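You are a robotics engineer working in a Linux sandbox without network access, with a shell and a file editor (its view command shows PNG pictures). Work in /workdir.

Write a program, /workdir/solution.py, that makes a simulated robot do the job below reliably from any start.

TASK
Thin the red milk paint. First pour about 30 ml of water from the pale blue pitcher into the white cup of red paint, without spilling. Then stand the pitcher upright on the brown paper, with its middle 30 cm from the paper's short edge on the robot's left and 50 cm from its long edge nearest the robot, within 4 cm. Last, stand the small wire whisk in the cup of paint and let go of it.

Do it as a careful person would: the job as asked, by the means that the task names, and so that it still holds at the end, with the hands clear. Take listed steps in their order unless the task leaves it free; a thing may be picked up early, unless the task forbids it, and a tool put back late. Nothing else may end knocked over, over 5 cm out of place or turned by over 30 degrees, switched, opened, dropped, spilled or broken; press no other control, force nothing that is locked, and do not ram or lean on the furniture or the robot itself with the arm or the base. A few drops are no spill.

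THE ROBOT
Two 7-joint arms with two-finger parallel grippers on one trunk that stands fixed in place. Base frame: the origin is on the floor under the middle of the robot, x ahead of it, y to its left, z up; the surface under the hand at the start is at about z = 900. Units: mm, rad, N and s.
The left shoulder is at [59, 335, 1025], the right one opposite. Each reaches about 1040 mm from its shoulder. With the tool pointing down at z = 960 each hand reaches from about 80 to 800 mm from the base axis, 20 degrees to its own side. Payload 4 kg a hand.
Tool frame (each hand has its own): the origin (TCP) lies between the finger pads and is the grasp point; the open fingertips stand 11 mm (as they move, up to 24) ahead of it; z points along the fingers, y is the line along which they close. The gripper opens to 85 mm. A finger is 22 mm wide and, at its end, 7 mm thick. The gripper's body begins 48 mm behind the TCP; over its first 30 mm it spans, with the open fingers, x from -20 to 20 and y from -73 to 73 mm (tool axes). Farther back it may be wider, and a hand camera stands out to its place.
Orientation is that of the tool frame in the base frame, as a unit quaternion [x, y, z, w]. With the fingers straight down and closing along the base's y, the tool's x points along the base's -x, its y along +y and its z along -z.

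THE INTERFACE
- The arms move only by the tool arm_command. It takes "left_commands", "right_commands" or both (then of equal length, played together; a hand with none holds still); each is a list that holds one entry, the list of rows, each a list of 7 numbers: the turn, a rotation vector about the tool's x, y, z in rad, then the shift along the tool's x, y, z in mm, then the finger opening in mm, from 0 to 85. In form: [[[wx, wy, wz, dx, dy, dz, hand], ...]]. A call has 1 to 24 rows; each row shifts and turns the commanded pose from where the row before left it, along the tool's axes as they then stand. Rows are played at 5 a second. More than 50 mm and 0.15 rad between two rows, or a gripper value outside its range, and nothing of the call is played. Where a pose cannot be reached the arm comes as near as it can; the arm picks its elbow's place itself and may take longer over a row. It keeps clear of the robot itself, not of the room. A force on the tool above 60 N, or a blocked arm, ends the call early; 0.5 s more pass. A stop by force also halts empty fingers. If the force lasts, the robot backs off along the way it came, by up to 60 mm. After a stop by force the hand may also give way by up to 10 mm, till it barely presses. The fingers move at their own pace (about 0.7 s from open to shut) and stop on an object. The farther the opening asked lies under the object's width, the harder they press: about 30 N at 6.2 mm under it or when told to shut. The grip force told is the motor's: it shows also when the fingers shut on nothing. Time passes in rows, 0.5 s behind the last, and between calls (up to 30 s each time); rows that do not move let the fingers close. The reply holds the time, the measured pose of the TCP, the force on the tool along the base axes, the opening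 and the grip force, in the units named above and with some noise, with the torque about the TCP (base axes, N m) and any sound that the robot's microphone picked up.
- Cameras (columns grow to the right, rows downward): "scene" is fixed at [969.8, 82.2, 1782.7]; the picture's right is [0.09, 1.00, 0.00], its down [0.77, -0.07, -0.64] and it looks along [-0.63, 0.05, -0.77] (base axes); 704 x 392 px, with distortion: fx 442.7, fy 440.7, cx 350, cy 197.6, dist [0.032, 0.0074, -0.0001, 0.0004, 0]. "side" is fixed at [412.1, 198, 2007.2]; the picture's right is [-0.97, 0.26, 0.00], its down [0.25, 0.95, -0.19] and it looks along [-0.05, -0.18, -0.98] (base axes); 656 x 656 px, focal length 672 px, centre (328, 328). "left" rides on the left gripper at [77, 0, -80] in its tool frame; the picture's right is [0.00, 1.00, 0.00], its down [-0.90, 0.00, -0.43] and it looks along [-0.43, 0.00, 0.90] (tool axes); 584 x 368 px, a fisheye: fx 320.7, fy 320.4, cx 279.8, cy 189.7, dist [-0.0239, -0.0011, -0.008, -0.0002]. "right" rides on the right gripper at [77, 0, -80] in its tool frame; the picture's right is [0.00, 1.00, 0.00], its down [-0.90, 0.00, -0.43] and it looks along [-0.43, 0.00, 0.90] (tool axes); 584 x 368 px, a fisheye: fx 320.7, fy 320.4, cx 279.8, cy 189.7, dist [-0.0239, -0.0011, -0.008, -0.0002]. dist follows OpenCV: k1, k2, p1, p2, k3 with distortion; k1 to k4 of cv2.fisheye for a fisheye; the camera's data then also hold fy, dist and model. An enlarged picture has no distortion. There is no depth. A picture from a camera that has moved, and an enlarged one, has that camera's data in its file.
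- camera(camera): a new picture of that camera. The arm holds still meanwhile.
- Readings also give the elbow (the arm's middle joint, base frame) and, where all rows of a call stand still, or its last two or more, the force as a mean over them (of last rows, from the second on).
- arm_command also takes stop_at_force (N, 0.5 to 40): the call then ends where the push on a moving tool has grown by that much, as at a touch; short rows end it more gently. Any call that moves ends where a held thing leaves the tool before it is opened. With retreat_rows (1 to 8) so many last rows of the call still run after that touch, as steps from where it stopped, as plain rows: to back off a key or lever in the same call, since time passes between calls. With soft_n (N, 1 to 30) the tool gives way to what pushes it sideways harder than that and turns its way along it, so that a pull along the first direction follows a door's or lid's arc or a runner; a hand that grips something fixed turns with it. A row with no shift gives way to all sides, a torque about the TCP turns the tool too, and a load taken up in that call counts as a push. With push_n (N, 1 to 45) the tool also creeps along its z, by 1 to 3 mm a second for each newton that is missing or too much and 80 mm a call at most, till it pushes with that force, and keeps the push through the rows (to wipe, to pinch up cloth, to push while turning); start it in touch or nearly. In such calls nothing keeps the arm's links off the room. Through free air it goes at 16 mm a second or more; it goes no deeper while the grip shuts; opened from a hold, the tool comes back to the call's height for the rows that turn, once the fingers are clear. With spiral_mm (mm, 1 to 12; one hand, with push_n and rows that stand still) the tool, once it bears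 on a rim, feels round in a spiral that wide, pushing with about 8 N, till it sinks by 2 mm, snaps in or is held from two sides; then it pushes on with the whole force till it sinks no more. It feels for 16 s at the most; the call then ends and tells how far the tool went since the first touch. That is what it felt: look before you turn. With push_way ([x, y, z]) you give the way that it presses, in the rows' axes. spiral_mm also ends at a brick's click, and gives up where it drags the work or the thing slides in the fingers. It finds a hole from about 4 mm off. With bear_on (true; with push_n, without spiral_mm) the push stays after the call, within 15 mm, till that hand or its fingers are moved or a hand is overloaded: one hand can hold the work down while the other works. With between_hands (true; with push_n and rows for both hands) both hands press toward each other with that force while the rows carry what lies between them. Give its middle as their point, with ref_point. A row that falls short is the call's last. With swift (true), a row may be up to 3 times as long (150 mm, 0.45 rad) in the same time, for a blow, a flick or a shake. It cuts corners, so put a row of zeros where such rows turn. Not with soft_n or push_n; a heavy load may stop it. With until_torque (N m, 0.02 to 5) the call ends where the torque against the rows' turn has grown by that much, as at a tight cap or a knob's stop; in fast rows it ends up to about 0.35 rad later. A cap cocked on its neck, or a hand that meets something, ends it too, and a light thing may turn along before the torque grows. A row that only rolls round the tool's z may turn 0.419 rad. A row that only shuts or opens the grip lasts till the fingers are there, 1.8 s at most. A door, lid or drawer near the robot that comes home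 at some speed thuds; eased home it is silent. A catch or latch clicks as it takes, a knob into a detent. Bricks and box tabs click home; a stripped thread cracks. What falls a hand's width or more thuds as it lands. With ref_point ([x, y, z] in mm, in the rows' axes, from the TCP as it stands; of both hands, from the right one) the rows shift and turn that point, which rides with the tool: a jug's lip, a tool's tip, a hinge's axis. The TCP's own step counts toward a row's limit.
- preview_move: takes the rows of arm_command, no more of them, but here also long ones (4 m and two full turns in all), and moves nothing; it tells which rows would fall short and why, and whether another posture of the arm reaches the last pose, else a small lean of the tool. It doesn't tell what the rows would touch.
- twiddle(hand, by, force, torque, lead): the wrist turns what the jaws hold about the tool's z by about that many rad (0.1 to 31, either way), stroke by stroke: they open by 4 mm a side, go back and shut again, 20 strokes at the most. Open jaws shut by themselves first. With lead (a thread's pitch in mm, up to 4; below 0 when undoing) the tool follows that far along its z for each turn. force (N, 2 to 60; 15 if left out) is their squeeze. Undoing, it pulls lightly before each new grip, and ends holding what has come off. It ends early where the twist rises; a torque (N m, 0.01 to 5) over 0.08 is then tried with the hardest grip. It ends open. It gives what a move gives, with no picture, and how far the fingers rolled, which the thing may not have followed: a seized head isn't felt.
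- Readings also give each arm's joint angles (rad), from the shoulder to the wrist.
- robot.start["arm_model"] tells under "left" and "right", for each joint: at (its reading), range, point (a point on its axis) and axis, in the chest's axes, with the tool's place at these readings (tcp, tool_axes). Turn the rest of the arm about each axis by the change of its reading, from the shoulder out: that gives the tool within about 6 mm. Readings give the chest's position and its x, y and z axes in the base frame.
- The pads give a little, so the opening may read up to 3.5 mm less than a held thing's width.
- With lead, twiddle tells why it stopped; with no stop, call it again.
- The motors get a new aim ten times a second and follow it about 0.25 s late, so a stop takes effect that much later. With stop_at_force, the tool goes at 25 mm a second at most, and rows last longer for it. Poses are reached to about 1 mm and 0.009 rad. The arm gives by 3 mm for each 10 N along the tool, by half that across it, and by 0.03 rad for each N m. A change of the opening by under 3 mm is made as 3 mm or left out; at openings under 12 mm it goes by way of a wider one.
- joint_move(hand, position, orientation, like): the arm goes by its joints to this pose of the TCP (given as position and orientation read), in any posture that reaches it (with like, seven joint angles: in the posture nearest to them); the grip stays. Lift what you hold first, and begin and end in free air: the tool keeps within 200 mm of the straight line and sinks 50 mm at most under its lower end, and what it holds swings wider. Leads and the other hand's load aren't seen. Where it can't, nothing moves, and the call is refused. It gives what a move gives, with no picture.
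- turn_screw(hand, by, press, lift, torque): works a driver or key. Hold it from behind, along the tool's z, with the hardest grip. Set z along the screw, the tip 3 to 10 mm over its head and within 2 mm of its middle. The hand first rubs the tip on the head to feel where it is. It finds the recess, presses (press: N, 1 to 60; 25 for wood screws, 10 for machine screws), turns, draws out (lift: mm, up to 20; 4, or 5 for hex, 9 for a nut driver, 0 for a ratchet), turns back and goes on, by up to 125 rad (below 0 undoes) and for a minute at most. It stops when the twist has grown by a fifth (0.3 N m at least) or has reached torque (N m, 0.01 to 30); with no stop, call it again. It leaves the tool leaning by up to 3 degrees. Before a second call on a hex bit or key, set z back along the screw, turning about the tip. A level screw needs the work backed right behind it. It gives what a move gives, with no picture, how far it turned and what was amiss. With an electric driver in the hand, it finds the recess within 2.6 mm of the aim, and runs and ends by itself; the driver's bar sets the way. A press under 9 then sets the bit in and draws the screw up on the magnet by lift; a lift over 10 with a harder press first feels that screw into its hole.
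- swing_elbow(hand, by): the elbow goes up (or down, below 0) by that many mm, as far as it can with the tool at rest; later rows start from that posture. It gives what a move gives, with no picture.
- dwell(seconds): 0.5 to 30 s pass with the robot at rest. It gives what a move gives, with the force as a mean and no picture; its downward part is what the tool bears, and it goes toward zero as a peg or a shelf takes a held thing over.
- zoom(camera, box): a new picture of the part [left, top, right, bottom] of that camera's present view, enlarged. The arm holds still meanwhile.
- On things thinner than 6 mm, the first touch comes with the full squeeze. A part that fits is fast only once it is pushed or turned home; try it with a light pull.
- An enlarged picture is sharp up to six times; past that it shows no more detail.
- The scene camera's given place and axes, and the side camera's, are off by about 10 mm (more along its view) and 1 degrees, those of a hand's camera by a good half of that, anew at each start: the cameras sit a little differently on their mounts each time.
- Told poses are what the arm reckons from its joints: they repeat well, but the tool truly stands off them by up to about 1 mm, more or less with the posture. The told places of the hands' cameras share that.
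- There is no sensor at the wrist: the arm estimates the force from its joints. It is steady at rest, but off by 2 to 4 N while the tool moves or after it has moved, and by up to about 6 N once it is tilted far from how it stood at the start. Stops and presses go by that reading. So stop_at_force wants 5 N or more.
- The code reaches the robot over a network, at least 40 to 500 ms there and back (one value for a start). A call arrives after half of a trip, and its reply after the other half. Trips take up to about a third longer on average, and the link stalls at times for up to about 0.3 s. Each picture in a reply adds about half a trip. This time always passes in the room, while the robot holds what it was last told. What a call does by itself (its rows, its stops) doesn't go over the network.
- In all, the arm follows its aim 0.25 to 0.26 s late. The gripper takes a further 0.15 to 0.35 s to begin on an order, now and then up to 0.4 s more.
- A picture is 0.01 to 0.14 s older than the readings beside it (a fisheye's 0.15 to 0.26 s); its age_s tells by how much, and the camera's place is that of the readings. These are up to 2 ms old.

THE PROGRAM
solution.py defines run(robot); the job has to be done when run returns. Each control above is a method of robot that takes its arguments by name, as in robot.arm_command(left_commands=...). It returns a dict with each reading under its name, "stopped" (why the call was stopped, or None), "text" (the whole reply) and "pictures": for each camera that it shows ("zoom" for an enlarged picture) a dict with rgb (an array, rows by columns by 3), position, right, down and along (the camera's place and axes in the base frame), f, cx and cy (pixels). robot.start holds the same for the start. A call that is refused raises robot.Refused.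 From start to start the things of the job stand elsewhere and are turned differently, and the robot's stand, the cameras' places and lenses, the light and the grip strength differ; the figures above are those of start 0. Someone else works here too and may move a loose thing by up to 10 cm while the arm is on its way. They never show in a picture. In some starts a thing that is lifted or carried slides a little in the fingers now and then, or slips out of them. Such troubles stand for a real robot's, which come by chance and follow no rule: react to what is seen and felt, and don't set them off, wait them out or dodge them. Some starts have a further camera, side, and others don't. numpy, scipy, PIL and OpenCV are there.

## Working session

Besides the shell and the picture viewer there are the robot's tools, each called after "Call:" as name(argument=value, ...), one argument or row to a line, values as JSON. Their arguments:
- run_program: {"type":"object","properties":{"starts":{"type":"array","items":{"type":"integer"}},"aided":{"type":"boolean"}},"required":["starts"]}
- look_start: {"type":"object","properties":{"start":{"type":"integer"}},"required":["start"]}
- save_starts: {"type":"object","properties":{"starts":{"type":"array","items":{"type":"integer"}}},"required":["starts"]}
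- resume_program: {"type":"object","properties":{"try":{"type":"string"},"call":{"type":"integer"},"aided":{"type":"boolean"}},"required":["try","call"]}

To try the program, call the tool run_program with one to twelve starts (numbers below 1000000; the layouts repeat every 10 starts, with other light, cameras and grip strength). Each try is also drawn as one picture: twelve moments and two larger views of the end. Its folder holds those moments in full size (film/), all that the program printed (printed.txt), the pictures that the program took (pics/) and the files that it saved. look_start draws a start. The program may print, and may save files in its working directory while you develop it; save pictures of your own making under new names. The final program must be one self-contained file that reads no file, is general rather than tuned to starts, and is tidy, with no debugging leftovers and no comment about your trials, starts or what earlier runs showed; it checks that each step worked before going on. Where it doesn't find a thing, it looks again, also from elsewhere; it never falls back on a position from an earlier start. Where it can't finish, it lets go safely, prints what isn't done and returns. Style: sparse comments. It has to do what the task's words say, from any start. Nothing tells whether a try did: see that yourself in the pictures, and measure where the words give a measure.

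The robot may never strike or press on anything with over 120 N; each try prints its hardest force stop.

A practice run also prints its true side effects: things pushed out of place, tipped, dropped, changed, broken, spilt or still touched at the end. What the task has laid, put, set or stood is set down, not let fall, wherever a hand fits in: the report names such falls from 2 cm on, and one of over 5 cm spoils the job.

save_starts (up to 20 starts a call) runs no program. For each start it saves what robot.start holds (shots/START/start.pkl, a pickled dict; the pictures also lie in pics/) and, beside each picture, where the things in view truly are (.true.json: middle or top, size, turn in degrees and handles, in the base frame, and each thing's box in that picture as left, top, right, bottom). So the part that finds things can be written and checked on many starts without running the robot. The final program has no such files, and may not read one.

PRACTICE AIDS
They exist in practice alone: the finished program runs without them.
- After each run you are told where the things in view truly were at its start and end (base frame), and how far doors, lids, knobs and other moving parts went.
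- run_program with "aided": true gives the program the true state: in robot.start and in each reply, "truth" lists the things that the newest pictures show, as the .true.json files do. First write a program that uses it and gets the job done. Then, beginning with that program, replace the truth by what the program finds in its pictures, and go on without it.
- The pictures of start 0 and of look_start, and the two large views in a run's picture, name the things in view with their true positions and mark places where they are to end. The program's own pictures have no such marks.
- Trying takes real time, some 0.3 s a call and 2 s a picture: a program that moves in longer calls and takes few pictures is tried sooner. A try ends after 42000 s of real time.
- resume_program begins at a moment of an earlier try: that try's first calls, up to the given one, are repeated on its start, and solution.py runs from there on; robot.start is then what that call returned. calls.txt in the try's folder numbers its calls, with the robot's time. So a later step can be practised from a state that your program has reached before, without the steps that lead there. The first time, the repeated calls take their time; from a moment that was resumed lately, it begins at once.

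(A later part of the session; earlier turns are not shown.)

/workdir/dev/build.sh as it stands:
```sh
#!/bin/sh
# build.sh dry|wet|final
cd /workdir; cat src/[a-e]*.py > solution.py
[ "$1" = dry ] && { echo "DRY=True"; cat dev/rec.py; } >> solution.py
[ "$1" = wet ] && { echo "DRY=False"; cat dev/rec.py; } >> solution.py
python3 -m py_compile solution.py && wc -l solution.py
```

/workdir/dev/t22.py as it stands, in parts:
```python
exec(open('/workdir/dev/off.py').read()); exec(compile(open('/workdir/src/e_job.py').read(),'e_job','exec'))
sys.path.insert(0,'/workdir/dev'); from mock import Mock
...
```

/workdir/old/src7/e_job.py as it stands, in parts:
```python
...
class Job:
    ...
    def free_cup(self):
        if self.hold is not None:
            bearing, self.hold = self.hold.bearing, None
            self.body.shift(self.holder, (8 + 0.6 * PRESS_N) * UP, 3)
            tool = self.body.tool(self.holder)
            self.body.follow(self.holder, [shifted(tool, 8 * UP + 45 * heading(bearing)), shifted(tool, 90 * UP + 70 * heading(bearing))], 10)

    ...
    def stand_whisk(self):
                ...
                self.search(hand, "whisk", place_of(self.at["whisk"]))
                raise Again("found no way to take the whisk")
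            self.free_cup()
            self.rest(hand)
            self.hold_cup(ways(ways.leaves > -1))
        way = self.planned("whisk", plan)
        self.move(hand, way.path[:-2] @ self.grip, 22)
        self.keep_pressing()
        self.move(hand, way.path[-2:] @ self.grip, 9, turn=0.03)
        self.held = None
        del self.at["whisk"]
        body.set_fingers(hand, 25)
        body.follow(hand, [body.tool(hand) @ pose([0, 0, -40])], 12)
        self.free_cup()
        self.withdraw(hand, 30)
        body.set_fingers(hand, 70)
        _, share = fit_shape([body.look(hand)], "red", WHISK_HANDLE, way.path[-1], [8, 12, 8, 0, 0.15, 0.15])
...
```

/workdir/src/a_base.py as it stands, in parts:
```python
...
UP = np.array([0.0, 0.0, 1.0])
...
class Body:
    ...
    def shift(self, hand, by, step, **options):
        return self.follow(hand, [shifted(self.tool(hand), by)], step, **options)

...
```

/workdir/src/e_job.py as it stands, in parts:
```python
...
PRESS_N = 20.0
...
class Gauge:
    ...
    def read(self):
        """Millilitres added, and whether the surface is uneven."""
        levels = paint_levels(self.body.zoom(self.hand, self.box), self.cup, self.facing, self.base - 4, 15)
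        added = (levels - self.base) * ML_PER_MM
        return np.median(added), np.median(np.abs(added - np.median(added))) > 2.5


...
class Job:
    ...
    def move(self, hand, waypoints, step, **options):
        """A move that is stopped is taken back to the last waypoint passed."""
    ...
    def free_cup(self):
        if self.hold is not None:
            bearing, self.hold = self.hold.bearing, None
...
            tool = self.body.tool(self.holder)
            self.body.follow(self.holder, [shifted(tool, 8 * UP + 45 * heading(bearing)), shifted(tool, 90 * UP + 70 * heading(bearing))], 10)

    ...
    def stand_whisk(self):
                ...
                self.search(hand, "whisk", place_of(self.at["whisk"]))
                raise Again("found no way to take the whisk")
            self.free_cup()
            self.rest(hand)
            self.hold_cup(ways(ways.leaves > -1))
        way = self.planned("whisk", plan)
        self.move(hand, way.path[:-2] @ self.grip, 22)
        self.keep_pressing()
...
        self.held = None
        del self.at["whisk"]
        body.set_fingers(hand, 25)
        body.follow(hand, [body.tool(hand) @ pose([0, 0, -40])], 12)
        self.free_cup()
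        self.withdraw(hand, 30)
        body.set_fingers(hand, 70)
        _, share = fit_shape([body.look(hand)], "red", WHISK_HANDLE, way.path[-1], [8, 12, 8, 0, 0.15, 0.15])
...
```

```bash
cd /workdir && cat src/d_plan.py; cat dev/rec.py; cat dev/sum2.sh
```

```text
# ---------------------------------------------------------------- planning

BALLS = {
    "pitcher": np.array([[0, 0, 66, 65], [0, 0, 110, 50], [48, 0, 131, 15], [65, 0, 142, 7]]
                        + [[*p, 26] for p in np.r_[ring(33, 26)[::6], ring(42, 48)[::6]]]
                        + [[*p, 10] for p in ring(46, 136)[::5]] + [[*p, 11] for p in JUG_HANDLE]),
    "cup": np.array([[*p, 24] for p in np.r_[ring(38, 55)[::4], ring(28, 22)[::8]]]),
    "whisk": np.array([[-38, 0, 0, 7], [-12, 0, 0, 7], [14, 0, 0, 7], [40, 0, 0, 7], [72, 0, 0, 12], [104, 0, 0, 17.0]])}
Grip = collections.namedtuple("Grip", "open held back")
GRIPS = {"pitcher": Grip(85, 60, 80), "whisk": Grip(25, 10, 110)}
CARRY_HEIGHT = 18.0
JUG_CENTRE = np.array([0, 0, 55.0])
FIRST_TILT, DRY_TILT, MOST_TILT = rad([38, 57, 78])
TILTS = np.linspace(FIRST_TILT, MOST_TILT, 5)


def angles_of(T):
    """Heading and downward tilt of a pose's x."""
    return np.arctan2(-T[..., 0, 1], T[..., 1, 1]), np.arctan2(-T[..., 2, 0], T[..., 2, 2])


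def jug_grip(side, lean):
    """The tool in the pitcher's frame: one finger in the neck, the other behind the handle."""
    down = np.array([[0, side, 0], [side, 0, 0], [0, 0, -1.0]]).T
    return pose([-76.5, 0, 117], about("y", rad(15)) @ down @ about("y", lean))


def whisk_grip(side, lean, along):
    return pose([along, 0, 17], about("y", -lean) @ np.diag([side, -side, -1.0]))


def pouring(cup, yaw, tilt):
    """The pitcher's pose at a tilt, with its lip toward the cup's middle and its belly clear of the rim."""
    yaw, tilt = np.broadcast_arrays(yaw, tilt)
    back = np.interp(np.degrees(tilt), [30, 45, 60], [42, 19, 13])
    high = np.interp(np.degrees(tilt), [30, 45, 60, 75], [165, 133, 108, 102])
    R = about("z", yaw) @ about("y", tilt)
    return pose(place_of(cup) - heading(yaw) * back[..., None] + high[..., None] * UP - R @ JUG_LIP, R)


def pressing(cup, bearing, pitch):
    """The tool that comes from this bearing and lays its open fingers on the cup's rim."""
    R = about("z", bearing + np.pi) @ about("y", pitch) @ np.array([[0, 0, 1], [0, -1, 0], [1, 0, 0.0]]).T
    return pose(place_of(cup) + CUP_RIM * UP + 24 * heading(bearing) + R @ [11, 0, -2], R)


def whisk_in_cup(cup, bearing, roll, above=0.0):
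    """The whisk with its wires on the cup's bottom and its handle on the rim, or on its way there."""
    R = about("z", bearing + np.pi) @ about("y", rad(41 if above else 37.5)) @ about("x", roll)
    return pose(place_of(cup) + (20.5 + above) * UP - max(26 - above / 3, 0) * heading(bearing) - R @ WHISK_HEAD, R)


class Room:
    """Distances to whatever stands on the table, from a map of heights and from balls."""
    CELL = 10.0
    LOW = np.array([60.0, -700.0, TABLE])
    SHAPE = (92, 150, 30)

    def __init__(self, heights):
        self.balls, self.radii = np.array([[0, 0, -9e3]]), np.zeros(1)
        solid = np.arange(self.SHAPE[2]) * self.CELL <= np.broadcast_to(heights, self.SHAPE[:2])[..., None]
        self.field = ndimage.distance_transform_edt(~solid).astype(np.float32) * self.CELL

    @classmethod
    def floor(cls):
        return cls.LOW + np.stack(np.meshgrid(*map(np.arange, cls.SHAPE[:2]), 0, indexing="ij"), -1)[:, :, 0] * cls.CELL

    def beside(self, balls, radii):
        room = copy.copy(self)
        room.balls, room.radii = np.r_[self.balls, balls], np.r_[self.radii, radii]
        return room

    def including(self, name, T):
        return self.beside(carry(T, BALLS[name][:, :3]), BALLS[name][:, 3])

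    def gap(self, points, radii):
        at = (points - self.LOW) / self.CELL
        inside = np.clip(at, 0, np.array(self.SHAPE) - 1)
        distance = ndimage.map_coordinates(self.field, np.moveaxis(inside, -1, 0), order=1)
        standing = (np.hypot(distance, norm(at - inside) * self.CELL) - radii).min(-1)
        return np.minimum(standing, gap_between(points, radii, self.balls, self.radii))

    def gap_of(self, name, T):
        return self.gap(carry(T, BALLS[name][:, :3]), BALLS[name][:, 3])


class Ways(dict):
    """Ways to do a step, as arrays with one entry for each way. Ease below 0 is unfit, 1 is ample."""
    __getattr__ = dict.__getitem__

    def __call__(self, index):
        return Ways({key: value[index] for key, value in self.items()})

    @property
    def merit(self):
        return np.sqrt(np.maximum(self.ease, 0)) - self.cost

    @property
    def top(self):
        return self.merit[self.ease > 0].max(initial=-2)

    def best(self, count, kind=None):
        """The best that are fit; only one of each kind, if kinds are given."""
        order = np.argsort(-self.merit)
        order = order[self.ease[order] > 0]
        if kind is not None:
            order = order[np.sort(np.unique(np.round(kind[order]), axis=0, return_index=True)[1])]
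        return self(order[:count])

    def times(self, options):
        """Each of these ways with each of the options."""
        i, j = combinations(np.arange(len(self.ease)), np.arange(len(options.ease)))
        a, b = self(i), options(j)
        return Ways({**a, **b}, ease=np.minimum(a.ease, b.ease), cost=a.cost + b.cost)


def combinations(*lists):
    return [grid.ravel() for grid in np.meshgrid(*lists, indexing="ij")]


def ease_of(arm, q, room, opening, fingers=True):
    """How well a posture keeps off joint limits, full stretch and obstacles."""
    balls = arm.balls(q, opening)
    keep = np.ones(len(BALL_RADII), bool)
    keep[:3], keep[FINGERS] = False, fingers
    return np.min([(arm.slack(q) - 0.08) / 0.25, (np.abs(q[:, 3]) - 0.2) / 0.4, (arm.own_gap(balls) - 25) / 50,
                   (room.gap(balls[:, keep], BALL_RADII[keep]) - 8) / 30, np.ones(len(q))], 0)


def track(arm, q, ease, paths, room, opening, fingers=True):
    """Follows tool paths (ways x steps) as the arm would; gives the postures and each way's least ease."""
    postures, q, ease = np.zeros(paths.shape[:2] + (7,)), q.copy(), ease.copy()
    for step in range(paths.shape[1]):
        live = np.flatnonzero(ease > 0)
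        if len(live):
            new, reached = arm.solve(paths[live, step], q[live], 4)
            reached &= np.abs(new - q[live]).max(1) < 0.9
            ease[live] = np.minimum(ease[live], np.where(reached, ease_of(arm, new, room, opening, fingers), -1))
            q[live] = new
        postures[:, step] = q
    return postures, ease


def approaches(arm, near, work, ready, cost, room, opening):
    """Ways to the work poses: by the joints to an entry posture, then straight to ready and on to the work."""
    q, i = arm.postures(work, near, max(10, 600 // len(work)))
    work, ready, low = work[i], ready[i], np.arange(len(i)) % 3 == 2
    inward = unit((arm.shoulder - place_of(ready)) * [1, 1, 0])
    entry = shifted(ready, np.where(low[:, None], 5 * UP + 25 * inward, 50 * UP + 30 * inward))
    paths = np.concatenate([work[None], blend(work, ready, 3), blend(ready, entry, 1)]).swapaxes(0, 1)
    postures, ease = track(arm, q, np.ones(len(q)), paths, room, opening, False)
    return Ways(index=i, q=q, entry=postures[:, -1], approach=postures, ready=ready, ease=ease, cost=cost[i] + 0.1 * low)


def grasps(arm, near, name, T, room, misses=0):
    if name == "pitcher":
        side, lean = combinations([1, -1], rad([0, -13, 13, -19, 19]))
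        grips, cost = np.array(list(map(jug_grip, side, lean))), (lean / rad(22)) ** 4
    else:
        side, lean = combinations([1, -1], rad([0, 20, -18]))
        along = (-27, -35, -18)[misses % 3]
        grips, cost = np.array([whisk_grip(*option, along) for option in zip(side, lean)]), 1.2 * lean ** 2 + 0.2 * (lean < 0)
    ways = approaches(arm, near, T @ grips, T @ grips @ pose([0, 0, -GRIPS[name].back]), cost, room, GRIPS[name].open)
    ways["grip"] = grips[ways.index]
    return ways.best(110, np.c_[ways.index, ways.q[:, [0, 2, 4]] * 3])


def holds(arm, near, cup, room):
    bearing, pitch = combinations(rad(np.arange(0, 360, 10.0)), rad([8, 16]))
    work = pressing(cup, bearing, pitch)
    ways = approaches(arm, near, work, shifted(work, 70 * UP + 50 * heading(bearing)), 4 * pitch ** 2, room, 85)
    ways.update(bearing=bearing[ways.index], pitch=pitch[ways.index])
    return ways.best(90, np.c_[ways.index, ways.q[:, 4] > 0, ways.q[:, 2] > 0])


def jug_routes(start, ends, swing, bow, room, steps=14):
    """Pitcher paths that turn by swing and bow sideways; between their ends they are upright and as low as can be."""
    t = np.arange(steps + 1) / steps
    (yaw, first), (_, last) = angles_of(start), angles_of(ends)
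    leaving, arriving = ramp(t, 0.55, 0.2), ramp(t, 0.45, 0.8)
    R = about("z", yaw + np.outer(swing, np.minimum(t / 0.9, 1))) @ about("y", first * leaving + np.outer(last, arriving))
    a, b = carry(start, JUG_CENTRE[None]), carry(ends, JUG_CENTRE[None])
    places = a + (b - a) * t[:, None] + np.cross(UP, unit(b - a)) * np.outer(bow, np.sin(np.pi * t))[..., None]
    low = TABLE + CARRY_HEIGHT + JUG_CENTRE[2]
    places[..., 2] = low + np.maximum(a[..., 2] - low, 0) * leaving + np.maximum(b[..., 2] - low, 0) * arriving
    paths = pose(places - R @ JUG_CENTRE, R)
    lifts = np.array([0, 15, 30, 45, 60.0])
    clear = [room.gap_of("pitcher", shifted(paths, lift * UP)) > 12 for lift in lifts[:-1]]
    lift = lifts[np.argmax(clear + [np.ones_like(clear[0])], 0)]
    lift[:, [0, -1]] *= np.c_[first + 0 * last, last] < rad(20)
    lift[:, 1:-1] = ndimage.maximum_filter1d(lift, 3, axis=1)[:, 1:-1]
    paths = shifted(paths, lift[..., None] * UP)
    return Ways(path=paths, swing=swing, ease=np.minimum(room.gap_of("pitcher", paths[:, 1:-1]).min(1) / 10, 1),
                cost=lift.mean(1) / 200 + np.abs(bow) / 2000 + np.abs(swing) / 40)


SWINGS, BOWS = combinations(rad(np.arange(-300, 301, 12.0)), [0, -90, 90, -180, 180])


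def carried(arm, ways, routes, room, name, back):
    """Each grasp with each route that the arm can follow and then draw back from; in batches, to spare memory."""
    found = []
    for batch in np.array_split(np.arange(len(ways.ease)), len(ways.ease) // 5 + 1):
        both = ways(batch).times(routes)
        tools = both.path @ both.grip[:, None]
        tools = np.concatenate([tools, tools[:, -1:] @ pose([0, 0, -back])], 1)
        postures, ease = track(arm, both.q, both.ease, tools, room, GRIPS[name].held)
        found.append(Ways(both, postures=postures, ease=ease)(ease > 0))
    return Ways({key: np.concatenate([part[key] for part in found]) for key in found[0]})


def pours(arm, ways, jug, cup, room):
    yaw = angles_of(jug)[0] + SWINGS
    tipping = pouring(cup, yaw[:, None], TILTS)
    routes = jug_routes(jug, tipping[:, 0], SWINGS, BOWS, room.including("cup", cup))
    routes.update(yaw=yaw, path=np.concatenate([routes.path, tipping[:, 1:]], 1),
                  ease=np.minimum(routes.ease, room.gap_of("pitcher", tipping).min(1) / 10))
    return carried(arm, ways, routes.best(200), room.including("cup", cup), "pitcher", 0)


def placings(arm, ways, jug, spot, room):
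    turned = about("z", angles_of(jug)[0] + SWINGS)
    ends = pose(spot - turned @ JUG_MIDDLE, turned)
    routes = jug_routes(jug, ends, SWINGS, BOWS, room)
    routes["path"] = np.concatenate([routes.path, ends[:, None]], 1)
    return carried(arm, ways, routes.best(200), room, "pitcher", 65)


def dips(arm, ways, whisk, cup, room):
    bearing, roll = combinations(rad(np.arange(0, 360, 15.0)), rad([0, -25, 25, -50, 50]))
    lifted = shifted(whisk, 130 * UP)
    over, *inside = [whisk_in_cup(cup, bearing, roll, above) for above in (123, 63, 15, 0)]
    paths = np.concatenate([[lifted + 0 * over], blend(lifted, over, 8), inside]).swapaxes(0, 1)
    ease = np.minimum(room.gap_of("whisk", paths[:, :-2]).min(1) / 12, 1)
    routes = Ways(handle=bearing, roll=roll, path=paths, ease=ease, cost=0.15 * roll ** 2)
    return carried(arm, ways.best(24, np.c_[ways.index, ways.q[:, [0, 2, 4]] * 1.5]), routes, room, "whisk", 60)


def handle_clears(handle, bearing):
    return np.abs(wrap(handle - bearing)) > rad(112)


def leaving_room(ways, holder, worker, name, options):
    """Adds to each hold's cost what it takes from the other arm's best way with that thing."""
    balls = holder.balls(ways.q)[:, 3:]
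    postures = np.concatenate([options.approach[:, ::2], options.postures], 1)
    path = options.path[:, :-2] if name == "whisk" else options.path
    links = worker.balls(postures.reshape(-1, 7), GRIPS[name].held)[:, 5:].reshape(len(postures), postures.shape[1] * 20, 3)
    thing = carry(path, BALLS[name][:, :3]).reshape(len(path), path.shape[1] * len(BALLS[name]), 3)
    swept = np.concatenate([links, thing], 1)
    radii = np.r_[np.tile(BALL_RADII[5:] + 8, postures.shape[1]), np.tile(BALLS[name][:, 3], path.shape[1])]
    merits = np.zeros(len(balls))
    for k, own in enumerate(balls):
        ease = np.minimum(options.ease, gap_between(swept, radii, own, BALL_RADII[3:]) / 22)
        if name == "whisk":
            ease[~handle_clears(options.handle, ways.bearing[k])] = -1
        merits[k] = Ways(options, ease=ease).top
    return Ways(ways, leaves=merits, cost=ways.cost + (1 - merits) * (1 if name == "pitcher" else 0.4))

import pickle,sys,time,traceback
np.set_printoptions(linewidth=200,suppress=True,precision=2)
FL=[0,0]; LOG=[]; TRUTH={}; JOB=[]; VIEWS=[]
def tjug():
    t=TRUTH.get('pale blue pitcher'); return t and (np.array(t['centre'],float),t['yaw'],t['tilt'])
def say(*a): print('%5.1f'%JOB[0].body.now['time'],*a)
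_call=Body.call
def call(self,name,**a):
    try: r=_call(self,name,**a)
    except self.robot.Refused as e: say('REFUSED',name,str(e)[:120]); raise
    for t in r.get('truth',[]) or []: TRUTH[t['name']]=t
    if r.get('stopped'): say('STOP',name,str(r['stopped'])[:80])
    j=JOB[0]
    if j.hold is not None and j.unloaded is not None:
        f=self.force(j.holder)[2]-j.unloaded; z=self.tool(j.holder)[2,3]
        if abs(f-FL[0])>3 or abs(z-FL[1])>.7: say('Fz %.1f z %.1f'%(f,z),name,list(a)[-1]); FL[:]=f,z
    if 'sound' in r.get('text','') or 'heard' in r.get('text',''): say('SOUND',[l for l in r['text'].splitlines() if 'sound' in l or 'heard' in l])
    return r
Body.call=call
_view=Body.view
def view(self,camera,p):
    v=_view(self,camera,p); j=JOB[0]; f=sys._getframe(2); tag=f.f_code.co_name if f.f_code.co_name[0]!='<' else f.f_back.f_code.co_name
    LOG.append(dict(tag=tag,time=self.now['time'],camera=camera,pic={**p,'rgb':cv2.imencode('.png',np.ascontiguousarray(p['rgb']))[1]},err=self.mount_error[camera],tools={h:self.tool(h) for h in HANDS},opening={h:self.opening(h) for h in HANDS},q={h:self.joints(h) for h in HANDS},truth=dict(TRUTH),at=dict(j.at),held=j.held,grip=j.grip,bearing=None if j.hold is None else j.hold.bearing))
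    return v
Body.view=view
_fit=fit_shape; SH=[0]
SS=[]
def fit_shape(*a,**k):
    T,s=_fit(*a,**k); SH[0]=s; SS.append(s); return T,s
def errs(name,T):
    if name=='pitcher' and tjug():
        c,y,t=tjug(); yaw,tilt=angles_of(T); return 'err %s yaw %.1f tilt %.1f/%d'%(np.round((carry(T,np.array([[-19.6,0,78.]]))[0]-c)@about('z',yaw),1),np.degrees(wrap(yaw-rad(y))),np.degrees(np.arccos(min(T[2,2],1))),t)
    t=TRUTH.get({'cup':'paint cup','whisk':'mini whisk'}.get(name))
    if t: return 'err %s tilt %s'%(np.round(carry(T,np.array([[36.5 if name=='whisk' else 0,0,0]]))[0,:2]-t['centre'][:2],1),t['tilt'])
    return ''
def wrapm(cls,name,after=None,before=None):
    f=getattr(cls,name)
    def g(self,*a,**k):
        if before: before(self,*a)
        r=f(self,*a,**k)
        if after: after(self,r,*a)
        return r
    setattr(cls,name,g)
D=lambda a:np.round(np.degrees(wrap(np.array(a)))).astype(int)
wrapm(Job,'__init__',lambda s,r,*a:JOB.append(s))
wrapm(Job,'survey',lambda s,r:say('survey',len(LOG),*[n+' '+errs(n,T) for n,T in s.at.items()],s.stand.round()))
wrapm(Job,'confirm',lambda s,r,h,n:say('confirm',n,errs(n,s.at[n]),'share %.2f'%SH[0] if n!='cup' else ''))
wrapm(Job,'search',lambda s,r,h,n,x:say('search',n,errs(n,s.at[n])),lambda s,h,n,x:say('searching',n,'share %.2f'%SH[0]))
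wrapm(Job,'see_grip',lambda s,r,*h:say('grip',errs('pitcher',s.pose_of('pitcher')),'sh',(np.array(SS[-6:])*100).astype(int),'turn',np.degrees(rotvec(axes_of(s.grip@inv(s.taken)))).round(1),'mm %.1f'%norm(place_of(inv(s.taken)@s.grip)),'open',s.body.opening(s.worker),'z %.0f'%(place_of(s.pose_of('pitcher'))[2]-TABLE)))
G0=[None]
def _lv(s): G0[0]=s.grip
wrapm(Job,'level_jug',None,_lv)
wrapm(Job,'rated_holds',lambda s,r,J:say('holds',D(angles_of(J)[0]),D(r.bearing[:1]),r.merit[:1]))
wrapm(Job,'press',lambda s,r:say('press',D(s.hold.bearing),D(s.hold.pitch),s.body.force(s.holder),s.unloaded))
wrapm(Job,'travel',lambda s,r,h,w:say('travel',h,None if r is None else {k:(D(r[k]).tolist() if k in('yaw','handle','roll','bearing') else round(float(r[k]),2)) for k in('index','yaw','handle','roll','bearing','ease','cost') if k in r}) if r is None or 'index' in r else None)
WAY=[None]
def _pl(s,r,n,*p):
    WAY[0]=r; say('way',n,{k:(D(r[k]).tolist() if k in('yaw','handle','roll') else round(float(r[k]),2)) for k in('yaw','swing','handle','roll','ease','cost') if k in r},'open',s.body.opening(s.worker))
wrapm(Job,'planned',_pl)
wrapm(Job,'set_down',lambda s,r,T:say('set down dz %.1f'%(place_of(s.body.tool(s.worker)@inv(s.grip))[2]-place_of(T)[2])))
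wrapm(Job,'stand_whisk',lambda s,r:say('whisk share %.2f'%SH[0],TRUTH.get('mini whisk'),TRUTH.get('paint cup')))
def _rd(s,r):
    j=JOB[0]; c=TRUTH.get('paint cup',{}); say('gauge tilt %.1f'%np.degrees(angles_of(j.pose_of('pitcher'))[1]),'ml %.1f'%r[0]+'~'*int(r[1]),'Fz %.0f'%(j.body.force(j.holder)[2]-j.unloaded),j.body.opening(j.worker),c.get('centre'),c.get('tilt'),'real %.0f'%(time.time()-T0))
_read=Gauge.read
wrapm(Gauge,'read',_rd)
GA=[]
wrapm(Stream,'weigh',lambda s,r,t,*a:say('stream brink %.1f out %.1f churn %d beat %.1f'%(np.degrees(s.likely(s.brink)),s.likely(s.after(t)),s.likely(s.churns),2*t)))
wrapm(Stream,'settle',None,lambda s,a:say('SETTLE %.1f expected %.1f'%(a,s.likely(s.out))))
wrapm(Gauge,'__init__',lambda s,r,*a:(GA.append(s),say('base %.1f'%np.median(s.base))))
def _fin(s,r):
    if GA and s.hold is not None: say('FINAL ml %.1f'%_read(GA[0])[0],'reckoned %.1f'%s.poured)
wrapm(Job,'stand_jug',_fin)
wrapm(Job,'free_cup',lambda s,r:say('freed real %.0f'%(time.time()-T0)))
if DRY:
    def meter(self,yaw):
        self.move(self.worker,[pouring(self.at['cup'],yaw,FIRST_TILT)@self.grip],5,turn=.02); g=Gauge(self.body,self.holder,self.at['cup'],self.hold.bearing)
        self.tilt=FIRST_TILT; self.tip(yaw,rad(44),.03); g.read(); self.tip(yaw,FIRST_TILT,.03); self.poured=30
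    Job.meter=meter
_att=attempt
def attempt(*a):
    try: return _att(*a)
    except Exception as e:
        if not isinstance(e,Trouble): traceback.print_exc(file=sys.stdout)
        raise
_run=run
def run(robot):
    global T0
    T0=time.time(); out=sys.stdout; sys.stdout=open('out.txt','w',buffering=1)
    for t in robot.start.get('truth',[]) or []: TRUTH[t['name']]=t
    try: _run(robot)
    except Exception: traceback.print_exc(file=sys.stdout)
    finally:
        say('end real %.1f min'%((time.time()-T0)/60)); sys.stdout=out; pickle.dump(LOG,open('log.pkl','wb'))
#!/bin/sh
cd /workdir; for D in runs/$1*; do O=$D/out.txt; echo "== ${D#*start} $(grep -h -E ' press ' $O | tr -s ' ' | cut -c1-50 | tr '\n' '|')"; grep gauge $O | awk '{printf "%s/%s ", $4,$6; r[NR]=$NF; t[NR]=$1} END{for(i=2;i<=NR;i++){x=(r[i]-r[i-1])/(t[i]-t[i-1]); if(x>m)m=x}; printf " dt %.1f", t[NR-1]-t[NR-2]}' | tail -c ${2:-150}; echo; grep -h -E "SETTLE|FINAL|again|end real|Stopped|Could|whisk share|SOUND|REFUSED|Error" $O | tr -s ' ' | sed 's/None//g; s/Trying again: //' | cut -c1-60 | tr '\n' '|'; echo; done
```

```bash
cd /workdir && cp -r src old/src7 && python3 - <<'E'
import re
p='src/e_job.py'; s=open(p).read()
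s=s.replace("self.move(hand, way.path[-2:] @ self.grip, 9, turn=0.03)","self.move(hand, way.path[-2:] @ self.grip, 16, turn=0.04)")
s=s.replace("self.body.shift(self.holder, (8 + 0.6 * PRESS_N) * UP, 3)","self.body.shift(self.holder, (8 + 0.6 * PRESS_N) * UP, 4)")
open(p,'w').write(s)
E
diff old/src7/e_job.py src/e_job.py; sh dev/build.sh wet; ls runs | tail -5; cat src/b_view.py src/c1_calib.py
```

```text
250c250
<             self.body.shift(self.holder, (8 + 0.6 * PRESS_N) * UP, 3)
---
>             self.body.shift(self.holder, (8 + 0.6 * PRESS_N) * UP, 4)
527c527
<         self.move(hand, way.path[-2:] @ self.grip, 9, turn=0.03)
---
>         self.move(hand, way.path[-2:] @ self.grip, 16, turn=0.04)
1716 solution.py
039_start335
039_start348
039_start357
039_start366
039_start373

# ---------------------------------------------------------------- pictures

class View:
    """A picture from a hand's camera, whose pose is corrected by its mount error."""

    def __init__(self, picture, camera, mount_error, tool, opening, paper_tints):
        self.rgb = np.ascontiguousarray(picture["rgb"]).astype(np.float32)
        self.camera, self.mount_error, self.tool, self.opening = camera, mount_error, tool, opening
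        self.paper_tints = paper_tints
        self.told = pose(picture["position"], np.array([picture[k] for k in ("right", "down", "along")], float).T)
        self.focal = np.array([picture["f"], picture.get("fy", picture["f"])], float)
        self.centre = np.array([picture["cx"], picture["cy"]], float) - 0.5
        self.model, self.dist = picture.get("model"), picture.get("dist")
        self.size = np.array(self.rgb.shape[1::-1])
        self.cache = {}

    def pose(self, error=None):
        error = self.mount_error if error is None else error
        axes = axes_of(self.tool)
        return pose(place_of(self.told) + axes @ error[:3], rotation(axes @ error[3:]) @ axes_of(self.told))

    @property
    def eye(self):
        return place_of(self.pose())

    def project(self, points):
        T = self.pose()
        local = (points - place_of(T)) @ axes_of(T)
        xy, z = local[..., :2], local[..., 2:]
        if self.model == "fisheye":
            angle = np.minimum(np.arctan2(norm(xy)[..., None], z), 1.35)
            xy = unit(xy) * angle * np.polyval(np.r_[self.dist[::-1], 1], angle ** 2)
        else:
            xy = xy / np.maximum(z, 1e-3)
            if self.model == "radial":
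                k1, k2, _, _, k3 = self.dist
                xy = xy * np.polyval([k3, k2, k1, 1], np.minimum(norm(xy)[..., None] ** 2, 2))
        return xy * self.focal + self.centre

    def rays(self, pixels):
        xy = (np.asarray(pixels, float) - self.centre) / self.focal
        seen = norm(xy)[..., None]
        r = seen
        if self.model:
            terms = np.r_[self.dist[::-1], 1] if self.model == "fisheye" else [self.dist[4], self.dist[1], self.dist[0], 1]
            for _ in range(8):
                r = seen / np.polyval(terms, np.minimum(r ** 2, 2))
        angle = r if self.model == "fisheye" else np.arctan(r)
        return np.concatenate([unit(xy) * np.sin(angle), np.cos(angle)], -1) @ axes_of(self.pose()).T

    def on_plane(self, pixels, height):
        rays = self.rays(pixels)
        return self.eye + rays * (height - self.eye[2]) / np.minimum(rays[..., 2:], -1e-3)

    def sample(self, image, pixels, outside=0.0):
        flat = np.clip(pixels, -99, 9999).reshape(-1, 2).astype(np.float32)
        padded = np.resize(flat, (len(flat) // 1024 + 1, 1024, 2))
        values = cv2.remap(image, padded, None, cv2.INTER_LINEAR, borderValue=(outside,) * 3)
        return values.reshape((-1,) + image.shape[2:])[:len(flat)].reshape(pixels.shape[:-1] + image.shape[2:])

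    @property
    def free(self):
        """1 where the picture is not taken up by the hand's own fingers."""
        if "free" not in self.cache:
            mask = np.ones(self.rgb.shape[:2], np.float32)
            mask[[0, -1]], mask[:, [0, -1]] = 0, 0
            half = self.opening / 2
            boxes = [(15, half - 4, half + 15, -25, 28), (22, half - 6, half + 38, -60, -15), (24, -5, half, -60, -36)]
            for x, y0, y1, z0, z1 in boxes:
                for side in (1, -1):
                    grid = np.meshgrid([-x, 0, x], side * np.linspace(y0, y1, 3), np.linspace(z0, z1, 3))
                    corners = self.project(carry(self.tool, np.stack(grid, -1).reshape(-1, 3)))
                    cv2.fillConvexPoly(mask, cv2.convexHull(np.clip(corners, -4000, 4000).astype(np.int32)), 0)
            self.cache["free"] = mask
        return self.cache["free"]

    def usable(self, pixels):
        return self.sample(self.free, pixels) > 0.99

    def box_round(self, points, margin=0.0):
        pixels = self.project(points)
        return np.r_[np.maximum(pixels.min(0) - margin, 0), np.minimum(pixels.max(0) + margin, self.size)]


def camera_poses(eye, target, rolls):
    """Tool poses that put the hand's camera at eye, looking at target."""
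    along = unit(target - eye)
    right = unit(np.cross(along, [-1.0, 0, 0.3]))
    R = np.stack([right, np.cross(along, right), along], -1)
    return pose(eye, R[..., None, :, :] @ about("z", np.asarray(rolls, float))).reshape(-1, 4, 4) @ inv(CAMERA)



def table_grid(step, height=TABLE):
    x, y = np.meshgrid(np.arange(110, 930, step), np.arange(-560, 740, step), indexing="ij")
    return np.stack([x, y, 0 * x + height], -1).astype(float)


def from_above(view, image, grid):
    """The image laid out on the grid, and where that is well seen."""
    pixels = view.project(grid)
    rays = grid - view.eye
    return view.sample(image, pixels), view.usable(pixels) & (norm(rays[..., :2]) < -1.3 * rays[..., 2])


def summit(scores):
    """The place of the highest score, between the cells."""
    i, j = np.unravel_index(scores.argmax(), scores.shape)
    if not (0 < i < len(scores) - 1 and 0 < j < scores.shape[1] - 1):
        return None
    lines = scores[i - 1:i + 2, j], scores[i, j - 1:j + 2]
    return np.array([i, j]) + [(a - c) / (2 * (a - 2 * b + c) - 1e-9) for a, b, c in lines]


def shared_marks(views, reach):
    """Marks on the table that two views show: the two views' numbers and the two places."""
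    step, half = 2.0, 8
    grid = table_grid(step)
    maps, marks = [], []
    for view in views:
        image, seen = from_above(view, np.log(view.rgb[..., 1] + 12), grid)
        maps.append((cv2.GaussianBlur(image, (0, 0), 0.8), ndimage.minimum_filter(seen, 2 * half + 5, mode="constant")))
    for a, (image, seen) in enumerate(maps):
        corners = cv2.goodFeaturesToTrack(image, 200, 0.004, 7, mask=seen.astype(np.uint8), blockSize=7)
        for j, i in np.reshape([] if corners is None else corners, (-1, 2)).astype(int):
            patch, r = image[i - half:i + half + 1, j - half:j + half + 1], half + reach
            for b, (second, also_seen) in enumerate(maps):
                window = second[max(i - r, 0):i + r + 1, max(j - r, 0):j + r + 1]
                if b == a or not also_seen[i, j] or window.size < (2 * r + 1) ** 2:
                    continue
                scores = cv2.matchTemplate(window, patch, cv2.TM_CCOEFF_NORMED)
                peak = summit(scores)
                if peak is not None and scores.max() > 0.88 and (scores > scores.max() - 0.04).sum() < 16:
                    marks.append([a, b, *grid[i, j], *(grid[i, j] + step * np.r_[peak - reach, 0])])
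    marks = np.reshape(marks, (-1, 8))
    return marks[:, :2].astype(int), marks[:, 2:].reshape(-1, 2, 3)


def calibrate(views, mount_error):
    """Finds how the hand cameras sit on their mounts, so that all views agree about the table."""
    spread = np.tile([6, 6, 8, 0.012, 0.012, 0.012], 2)
    for reach, tolerance in ((14, 3.0), (4, 0.7)):
        pairs, places = shared_marks(views, reach)
        now = np.array([view.pose() for view in views])[pairs]
        rays = np.einsum("npji,npj->npi", axes_of(now), places - place_of(now))
        along = unit((place_of(now[:, 0]) - place_of(now[:, 1]))[:, :2])

        def misfit(x):
            errors = dict(zip(HANDS, (x * spread).reshape(2, 6)))
            T = np.array([view.pose(errors[view.camera]) for view in views])[pairs]
            d = np.einsum("npij,npj->npi", axes_of(T), rays)
            hits = place_of(T) + d * (TABLE - place_of(T)[..., 2:]) / d[..., 2:]
            apart = (hits[:, 0] - hits[:, 1])[:, :2]
            across = apart[:, 0] * along[:, 1] - apart[:, 1] * along[:, 0]
            return np.r_[across / tolerance, (apart * along).sum(1) / tolerance, x]

        x = np.concatenate([mount_error[hand] for hand in HANDS]) / spread
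        fit = optimize.least_squares(misfit, x, loss="cauchy")
        for hand, error in zip(HANDS, (fit.x * spread).reshape(2, 6)):
            mount_error[hand][:] = error
    return len(pairs), np.median(np.abs(fit.fun)) * tolerance
```

```bash
cd /workdir && cat src/c2_colour.py src/c3_find.py
```

```text
# ---------------------------------------------------------------- colours

def ramp(value, zero, one):
    return np.clip((value - zero) / (one - zero), 0, 1)


def tints(view):
    """Red over green, green over blue and brightness, as logarithms counted from the brown paper's."""
    if "tints" not in view.cache:
        r, g, b = np.moveaxis(np.log(cv2.GaussianBlur(view.rgb, (0, 0), 0.7) + 5), -1, 0)
        image = np.dstack([r - g, g - b, g])
        pixels = view.project(table_grid(16.0)[6:-4, 4:-26].reshape(-1, 3))
        samples = view.sample(image, pixels[view.usable(pixels)])
        if len(samples) < 10:
            samples = image[::16, ::16].reshape(-1, 3)
        warmth = samples[:, 0] + samples[:, 1]
        samples = samples[warmth >= np.percentile(warmth, 20)]
        if len(view.paper_tints) >= 4:
            usual = np.median(view.paper_tints[:4], 0)
            samples = np.r_[samples[norm(samples[:, :2] - usual[:2]) < 0.08], [usual] * 20]
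        alike = norm(samples[:, None, :2] - samples[:, :2]) < 0.05
        view.paper_tints.append(np.median(samples[alike[alike.sum(1).argmax()]], 0))
        view.cache["tints"] = np.moveaxis(image - view.paper_tints[-1], -1, 0)
    return view.cache["tints"]


def colour(view, name):
    """How much each pixel has of the named colour, from 0 to 1."""
    if name not in view.cache:
        u, v, light = tints(view)
        recipes = {
            "pale": lambda: ramp(u + v, -0.05, -0.3) * ramp(light, -1.3, -0.7),
            "blue": lambda: ramp(u, -0.04, -0.17) * ramp(v, 0.0, -0.08) * ramp(u - v, 0.16, 0.08) * ramp(light, -1.3, -0.7),
            "red": lambda: ramp(u - v, 0.15, 0.6),
            "paper": lambda: ramp(np.hypot(u, 0.8 * v), 0.12, 0.07) * ramp(light, -1.1, -0.8),
        }
        view.cache[name] = recipes[name]().astype(np.float32)
    return view.cache[name]


def layer(views, name, grid):
    """The colour at each grid point, as the mean of the views that show the point."""
    total, count = 0.0, 0.0
    for view in views:
        pixels = view.project(grid)
        seen = view.usable(pixels)
        total, count = total + seen * view.sample(colour(view, name), pixels), count + seen
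    return (total / np.maximum(count, 1)).astype(np.float32), count > 0


# ---------------------------------------------------------------- shapes, as lists of convex parts

def ring(radius, height):
    return radius * heading(np.arange(48) * np.pi / 24) + height * UP


def lathe(rings):
    return [np.r_[a, b] for a, b in zip(rings, rings[1:])]


def tube(points, width, thickness):
    """Rings along a curve in the xz plane."""
    across = np.cross(unit(np.gradient(points, axis=0)), [0, 1, 0])
    c, s, _ = heading(np.arange(12) * np.pi / 6).T[..., None]
    return [p + c * a * thickness / 2 + s * [0, width / 2, 0] for p, a in zip(points, across)]


def jug_rings():
    """The pitcher's frame: origin under the body's axis, x toward the spout."""
    rings = [ring(radius, height) for height, radius in [
        (0, 42), (15, 56), (30, 63.7), (45, 66.6), (60, 66.6), (75, 64), (90, 58.8), (105, 53.4), (116, 48.5)]]
    angle, knots = np.abs(np.degrees(wrap(np.arange(48) * np.pi / 24))), [0, 7.5, 15, 30, 60, 90, 135, 180]
    rim = ring(1, 1) * np.interp(angle, knots, [72, 70.8, 67.3, 58.2, 53.6, 51.6, 54.5, 58.8])[:, None]
    rim[:, 2] = np.interp(angle, knots, [147, 146.5, 146.5, 143.5, 142.5, 141, 143.3, 145.5])
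    return rings + [rings[-1] + (rim - rings[-1]) * [0.3, 0.3, 0.5], rim]


JUG_LIP = np.array([72, 0, 147.0])
JUG_MIDDLE = np.array([-12, 0, 0.0])
JUG_HANDLE = np.array([[-60, 0, 39], [-88, 0, 60], [-99, 0, 79], [-103, 0, 103], [-96, 0, 135], [-85, 0, 150], [-72, 0, 140],
                       [-52, 0, 125.0]])
JUG_BODY = lathe(jug_rings())
JUG_EAR = lathe(tube(JUG_HANDLE, 16, 13))
JUG = JUG_BODY + JUG_EAR
CUP_RIM, CUP_RADIUS = 75.0, 57.0
# The whisk's frame: origin in the middle of the handle, x toward the wires.
WHISK_HANDLE = lathe(tube(np.array([[-42, 0, 0], [42, 0, 0.0]]), 11, 11))
WHISK_HEAD = np.array([104.5, 0, 0])
SHAPES = {"pitcher": JUG, "cup": lathe([ring(46, 0), ring(60, CUP_RIM)]),
          "whisk": WHISK_HANDLE + lathe(tube(np.array([[42, 0, 0], [125, 0, 0.0]]), 34, 34))}


def silhouette(view, T, shape):
    mask = np.zeros(view.rgb.shape[:2], np.uint8)
    for part in shape:
        corners = np.clip(view.project(carry(T, part)), -2000, 2000)
        cv2.fillConvexPoly(mask, cv2.convexHull(np.round(corners * 16).astype(np.int32)), 1, shift=4)
    return mask


def outline(view, T, shape):
    """Points of the shape on its outline in the view, and the outward directions in the picture."""
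    hulls, points, normals = [], [], []
    for part in shape:
        pixels = view.project(carry(T, part))
        order = cv2.convexHull(pixels.astype(np.float32), returnPoints=False).ravel()
        for a, b in zip(order, np.roll(order, -1)):
            side = pixels[b] - pixels[a]
            t = (np.arange(min(int(norm(side) / 3) + 1, 30)) + 0.5) / min(int(norm(side) / 3) + 1, 30)
            points.append(part[a] + np.outer(t, part[b] - part[a]))
            normals.append(np.tile(unit([side[1], -side[0]]), (len(t), 1)))
    points, normals = np.concatenate(points), np.concatenate(normals)
    pixels = view.project(carry(T, points))
    mask = silhouette(view, T, shape).astype(np.float32)
    outer = (view.sample(mask, pixels + 1.8 * normals) < 0.1) & (view.sample(mask, pixels + 5 * normals) < 0.1)
    return points[outer], normals[outer]


def edges_near(view, name, pixels, normals, reach):
    """How far out along each normal the colour ends, and how clearly."""
    steps = np.linspace(-1.5, 1.5, 37) * reach
    lines = pixels[:, None] + steps[:, None] * normals[:, None]
    profile = view.sample(colour(view, name), lines)
    fall = -ndimage.gaussian_filter1d(profile, 2.5, axis=1, order=1)[:, 6:-6] * 6.3
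    fall *= np.exp(-0.3 * (steps[6:-6] / reach) ** 2)
    weights = np.maximum(fall - 0.7 * fall.max(1, keepdims=True), 1e-9)
    weights *= np.abs(np.arange(25) - fall.argmax(1)[:, None]) < 4
    return weights @ steps[6:-6] / weights.sum(1), fall.max(1) * view.usable(lines).all(1)


def fit_shape(views, name, shape, T, freedom, reaches=(14, 8, 4, 3)):
    """Moves the shape till its outline lies on the colour's edges; freedom is the likely error of the pose, in its
    own axes. Also gives the share of the visible outline that found an edge."""
    freedom, x = np.array(freedom, float), np.zeros(6)

    def moved(x):
        return T @ pose(x[:3] * freedom[:3], rotation(x[3:] * freedom[3:]))

    for reach in reaches:
        found, shown = [], 0
        for view in views:
            points, normals = outline(view, moved(x), shape)
            pixels = view.project(carry(moved(x), points))
            scale = view.focal[0] / norm(place_of(T) - view.eye)
            out, clear = edges_near(view, name, pixels, normals, max(reach * scale, 3))
            good, shown = clear > 0.25, shown + view.usable(pixels).sum()
            found.append((view, points[good], normals[good], (pixels * normals).sum(1)[good] + out[good], max(scale, 0.8)))

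        def misfit(x):
            return np.concatenate([((view.project(carry(moved(x), points)) * normals).sum(1) - at) / scale / (reach / 3)
                                   for view, points, normals, at, scale in found] + [x])

        fit = optimize.least_squares(misfit, x, loss="cauchy")
        x = fit.x
    return moved(x), (np.abs(fit.fun[:-6]) < 2.2).sum() / max(shown, 60)


# ---------------------------------------------------------------- finding things

def disc(inner, outer, step):
    reach = np.arange(-(outer // step), outer // step + 1) * step
    distance = np.hypot(*np.meshgrid(reach, reach))
    kernel = ((distance >= inner) & (distance <= outer)).astype(np.float32)
    return kernel / kernel.sum()


def best_spot(score, grid):
    i = np.unravel_index(score.argmax(), score.shape)
    return grid[i], score[i]


def find_jug(views):
    step = 5.0
    grid = table_grid(step)
    score = sum(cv2.filter2D(layer(views, "blue", grid + height * UP)[0], -1, disc(0, radius, step))
                for height, radius in ((20, 52), (60, 64), (120, 48))) / 3
    spot, score = best_spot(score, grid)
    if score < 0.45:
        return None
    views = sorted(views, key=lambda view: norm(view.eye - spot))[:6]
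    T, _ = fit_shape(views, "blue", JUG_BODY, pose(spot), [20, 20, 0, 0, 0, 0], (25, 10))
    turned, covered = T @ pose(R=about("z", rad(np.arange(0, 360, 8.0)))), 0
    for view in views:
        gain = (2 * colour(view, "blue") - 0.8) * view.free * (1 - silhouette(view, T, JUG_BODY[:-2]))
        covered = covered + np.array([gain[silhouette(view, J, JUG_BODY[-2:] + JUG_EAR) > 0].sum() for J in turned])
    return refind_jug(views, turned[covered.argmax()])


def refind_jug(views, T):
    T, share = fit_shape(views, "blue", JUG, T, [15, 15, 0, 0, 0, 0.2])
    return T if share > 0.55 else None


def find_cup(views):
    """A pale rim with red paint under it."""
    step = 4.0
    grid = table_grid(step)
    paint = cv2.filter2D(layer(views, "red", grid + 44 * UP)[0], -1, disc(0, 40, step))
    rim = cv2.filter2D(layer(views, "pale", grid + CUP_RIM * UP)[0], -1, disc(50, 60, step))
    spot, score = best_spot(np.minimum(paint, 0.6) * rim, grid)
    return refind_cup(views, pose(spot)) if score > 0.12 else None


def refind_cup(views, T):
    """Lays a ring on the bright ridge of the rim."""
    reach = np.arange(-95, 96.0)
    grid = place_of(T) + np.stack(np.meshgrid(reach, reach, CUP_RIM, indexing="ij"), -1)[:, :, 0]
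    total, weights = 0.0, 1e-9
    for view in views:
        pixels = view.project(grid)
        image = view.sample(np.log(view.rgb[..., 2] + 8), pixels)
        ridge = np.clip(10 * (cv2.GaussianBlur(image, (0, 0), 1) - cv2.GaussianBlur(image, (0, 0), 4)), -1, 1)
        weight = ndimage.minimum_filter(view.usable(pixels), 7) * (300 / norm(view.eye - place_of(T))) ** 4
        total, weights = total + weight * ridge, weights + weight
    kernel = disc(CUP_RADIUS - 1.5, CUP_RADIUS + 1.5, 1.0)
    shown = cv2.filter2D((weights > 1e-6).astype(np.float32), -1, kernel)
    score = (cv2.filter2D((total / weights).astype(np.float32), -1, kernel) / np.maximum(shown, 0.4))[65:-65, 65:-65]
    peak = summit(score)
    return None if peak is None or score.max() < 0.45 else shifted(T, np.r_[peak - 30, 0])


def find_whisk(views):
    """The whisk lying on the table: a thin red bar with pale wires at one end."""
    step = 2.0
    grid = table_grid(step, TABLE + 8)
    red, pale = layer(views, "red", grid)[0], layer(views, "pale", grid)[0]
    i, j = np.nonzero(red > 0.5)
    if not len(i):
        return None
    yaws = rad(np.arange(0, 360, 4.0))

    def probe(image, xs, ys):
        offsets = np.einsum("yab,pb->pya", about("z", yaws), [[x, y, 0] for x in xs for y in ys]) / step
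        padded = np.pad(image, 60)
        return sum(padded[i[:, None] + 60 + o[:, 0], j[:, None] + 60 + o[:, 1]] for o in np.round(offsets).astype(int)) / len(offsets)

    length = np.linspace(-36, 36, 7)
    score = probe(red, length, [0]) - probe(red, length, [-10, 10]) - probe(red, [-50, 52, 60], [0]) \
        + np.minimum(probe(pale, [52, 60, 68, 76], [-2, 2]), 0.4)
    k, y = np.unravel_index(score.argmax(), score.shape)
    if score[k, y] < 0.6:
        return None
    return refind_whisk(views, pose(grid[i[k], j[k]], about("z", yaws[y]) @ about("y", -rad(4.5))))


def refind_whisk(views, T):
    T, share = fit_shape(views, "red", WHISK_HANDLE, T, [6, 6, 0, 0, 0, 0.1], (7, 4, 3))
    return T if share > 0.42 else None


FIND = {"pitcher": find_jug, "cup": find_cup, "whisk": find_whisk}
REFIND = {"pitcher": refind_jug, "cup": refind_cup, "whisk": refind_whisk}


def largest(mask):
    labels, _ = ndimage.label(ndimage.binary_opening(mask, iterations=2))
    return labels == 1 + np.bincount(labels.ravel(), minlength=2)[1:].argmax()


def fit_line(along, across):
    """Slope and offset of the line that most of the points lie on."""
    offsets = across - np.outer(np.linspace(-0.3, 0.3, 61), along)
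    votes = np.exp(-0.5 * ((offsets[:, :, None] - offsets[:, None]) / 6) ** 2).sum(2)
    s, k = np.unravel_index(votes.argmax(), votes.shape)
    close = np.abs(offsets[s] - offsets[s, k]) < 12
    return np.polyfit(along[close], across[close], 1)


def find_stand(views):
    """The place on the paper where the pitcher is to stand."""
    step = 4.0
    grid = table_grid(step) - [30, 0, 0]
    paper, seen = layer(views, "paper", grid)
    sheet = largest(paper > 0.5)
    rows, columns = np.flatnonzero(sheet.sum(1) > 40), np.flatnonzero(sheet.sum(0) > 40)
    last, first = sheet.shape[1] - 1 - sheet[rows, ::-1].argmax(1), sheet[:, columns].argmax(0)
    left = grid[rows, last][seen[rows, np.minimum(last + 3, sheet.shape[1] - 1)]]
    near = grid[first, columns][seen[np.maximum(first - 3, 0), columns]]
    if min(len(left), len(near)) < 30:
        return None
    (a, left_at), (b, near_at) = fit_line(left[:, 0], left[:, 1] + step / 2), fit_line(near[:, 1], near[:, 0] - step / 2)
    return np.r_[np.linalg.solve([[-a, 1], [1, -b]], [left_at - FROM_LEFT * np.hypot(1, a), near_at + FROM_NEAR * np.hypot(1, b)]), TABLE]


def height_map(views, things):
    """Heights of what else is on the table: space is taken where no view shows paper through it."""
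    floor = Room.floor()
    sheet = np.argwhere(largest(layer(views, "paper", floor)[0] > 0.4))[:, ::-1].astype(np.int32)
    sheet = cv2.fillConvexPoly(np.zeros(floor.shape[:2], np.float32), cv2.convexHull(sheet), 1)
    inner = cv2.erode(sheet, np.ones((3, 3)))
    cells = floor[:, :, None] + (np.arange(22) + 0.5)[:, None] * Room.CELL * UP
    clear, taken = 0, 0
    for view in views:
        pixels = view.project(cells)
        known = cv2.dilate(sum(silhouette(view, T, SHAPES[name]) for name, T in things.items()), np.ones((9, 9)))
        ground = (view.on_plane(pixels, TABLE) - Room.LOW)[..., 1::-1] / Room.CELL
        telling = (view.sample(view.free * (known == 0), pixels) > 0.99) & (view.sample(inner, ground) > 0.5)
        bare = view.sample(cv2.erode(colour(view, "paper"), np.ones((3, 3))), pixels) > 0.5
        clear, taken = clear + (telling & bare), taken + (telling & ~bare)
    heights = np.cumprod((clear == 0) & (taken >= 2), 2).sum(2) * Room.CELL
    heights[:, np.flatnonzero(sheet.sum(0) > 20).max() + 9:] = UNSURVEYED_HEIGHT
    return ndimage.maximum_filter(heights, 3)


def paint_levels(view, cup, facing, low, high):
    """The height at which the liquid ends on the cup's inner wall, at several headings. Paint is redder than the
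    wall, water on top of it less so."""
    heights = low[:, None] + np.arange(0, high, 0.05)
    directions = heading(facing[:, None] + rad(np.linspace(-4, 4, 15)))
    points = place_of(cup) + directions[:, :, None] * (43 + 0.11 * heights)[:, None, :, None] + heights[:, None, :, None] * UP
    rgb = view.sample(view.rgb, view.project(points)) + 4
    redness = np.median(np.log(rgb[..., 0] / rgb[..., 1]), 1)
    sign = -1 if np.percentile(redness[:, :40], 75) > 0.55 else 1
    edge = sign * ndimage.gaussian_filter1d(redness, 10, axis=1, order=1, mode="nearest")
    return heights[np.arange(len(heights)), edge.argmax(1)]
```

```bash
cd /workdir && python3 - <<'E'
p='src/c1_calib.py'; s=open(p).read()
s=s.replace("    return len(pairs), np.median(np.abs(fit.fun)) * tolerance\n","")
open(p,'w').write(s)
E
tail -5 src/c1_calib.py; sh dev/build.sh wet; python3 -m pyflakes solution.py 2>&1 | head
```

```text
        x = np.concatenate([mount_error[hand] for hand in HANDS]) / spread
        fit = optimize.least_squares(misfit, x, loss="cauchy")
        for hand, error in zip(HANDS, (fit.x * spread).reshape(2, 6)):
            mount_error[hand][:] = error
1715 solution.py
python3.13: No module named pyflakes
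```

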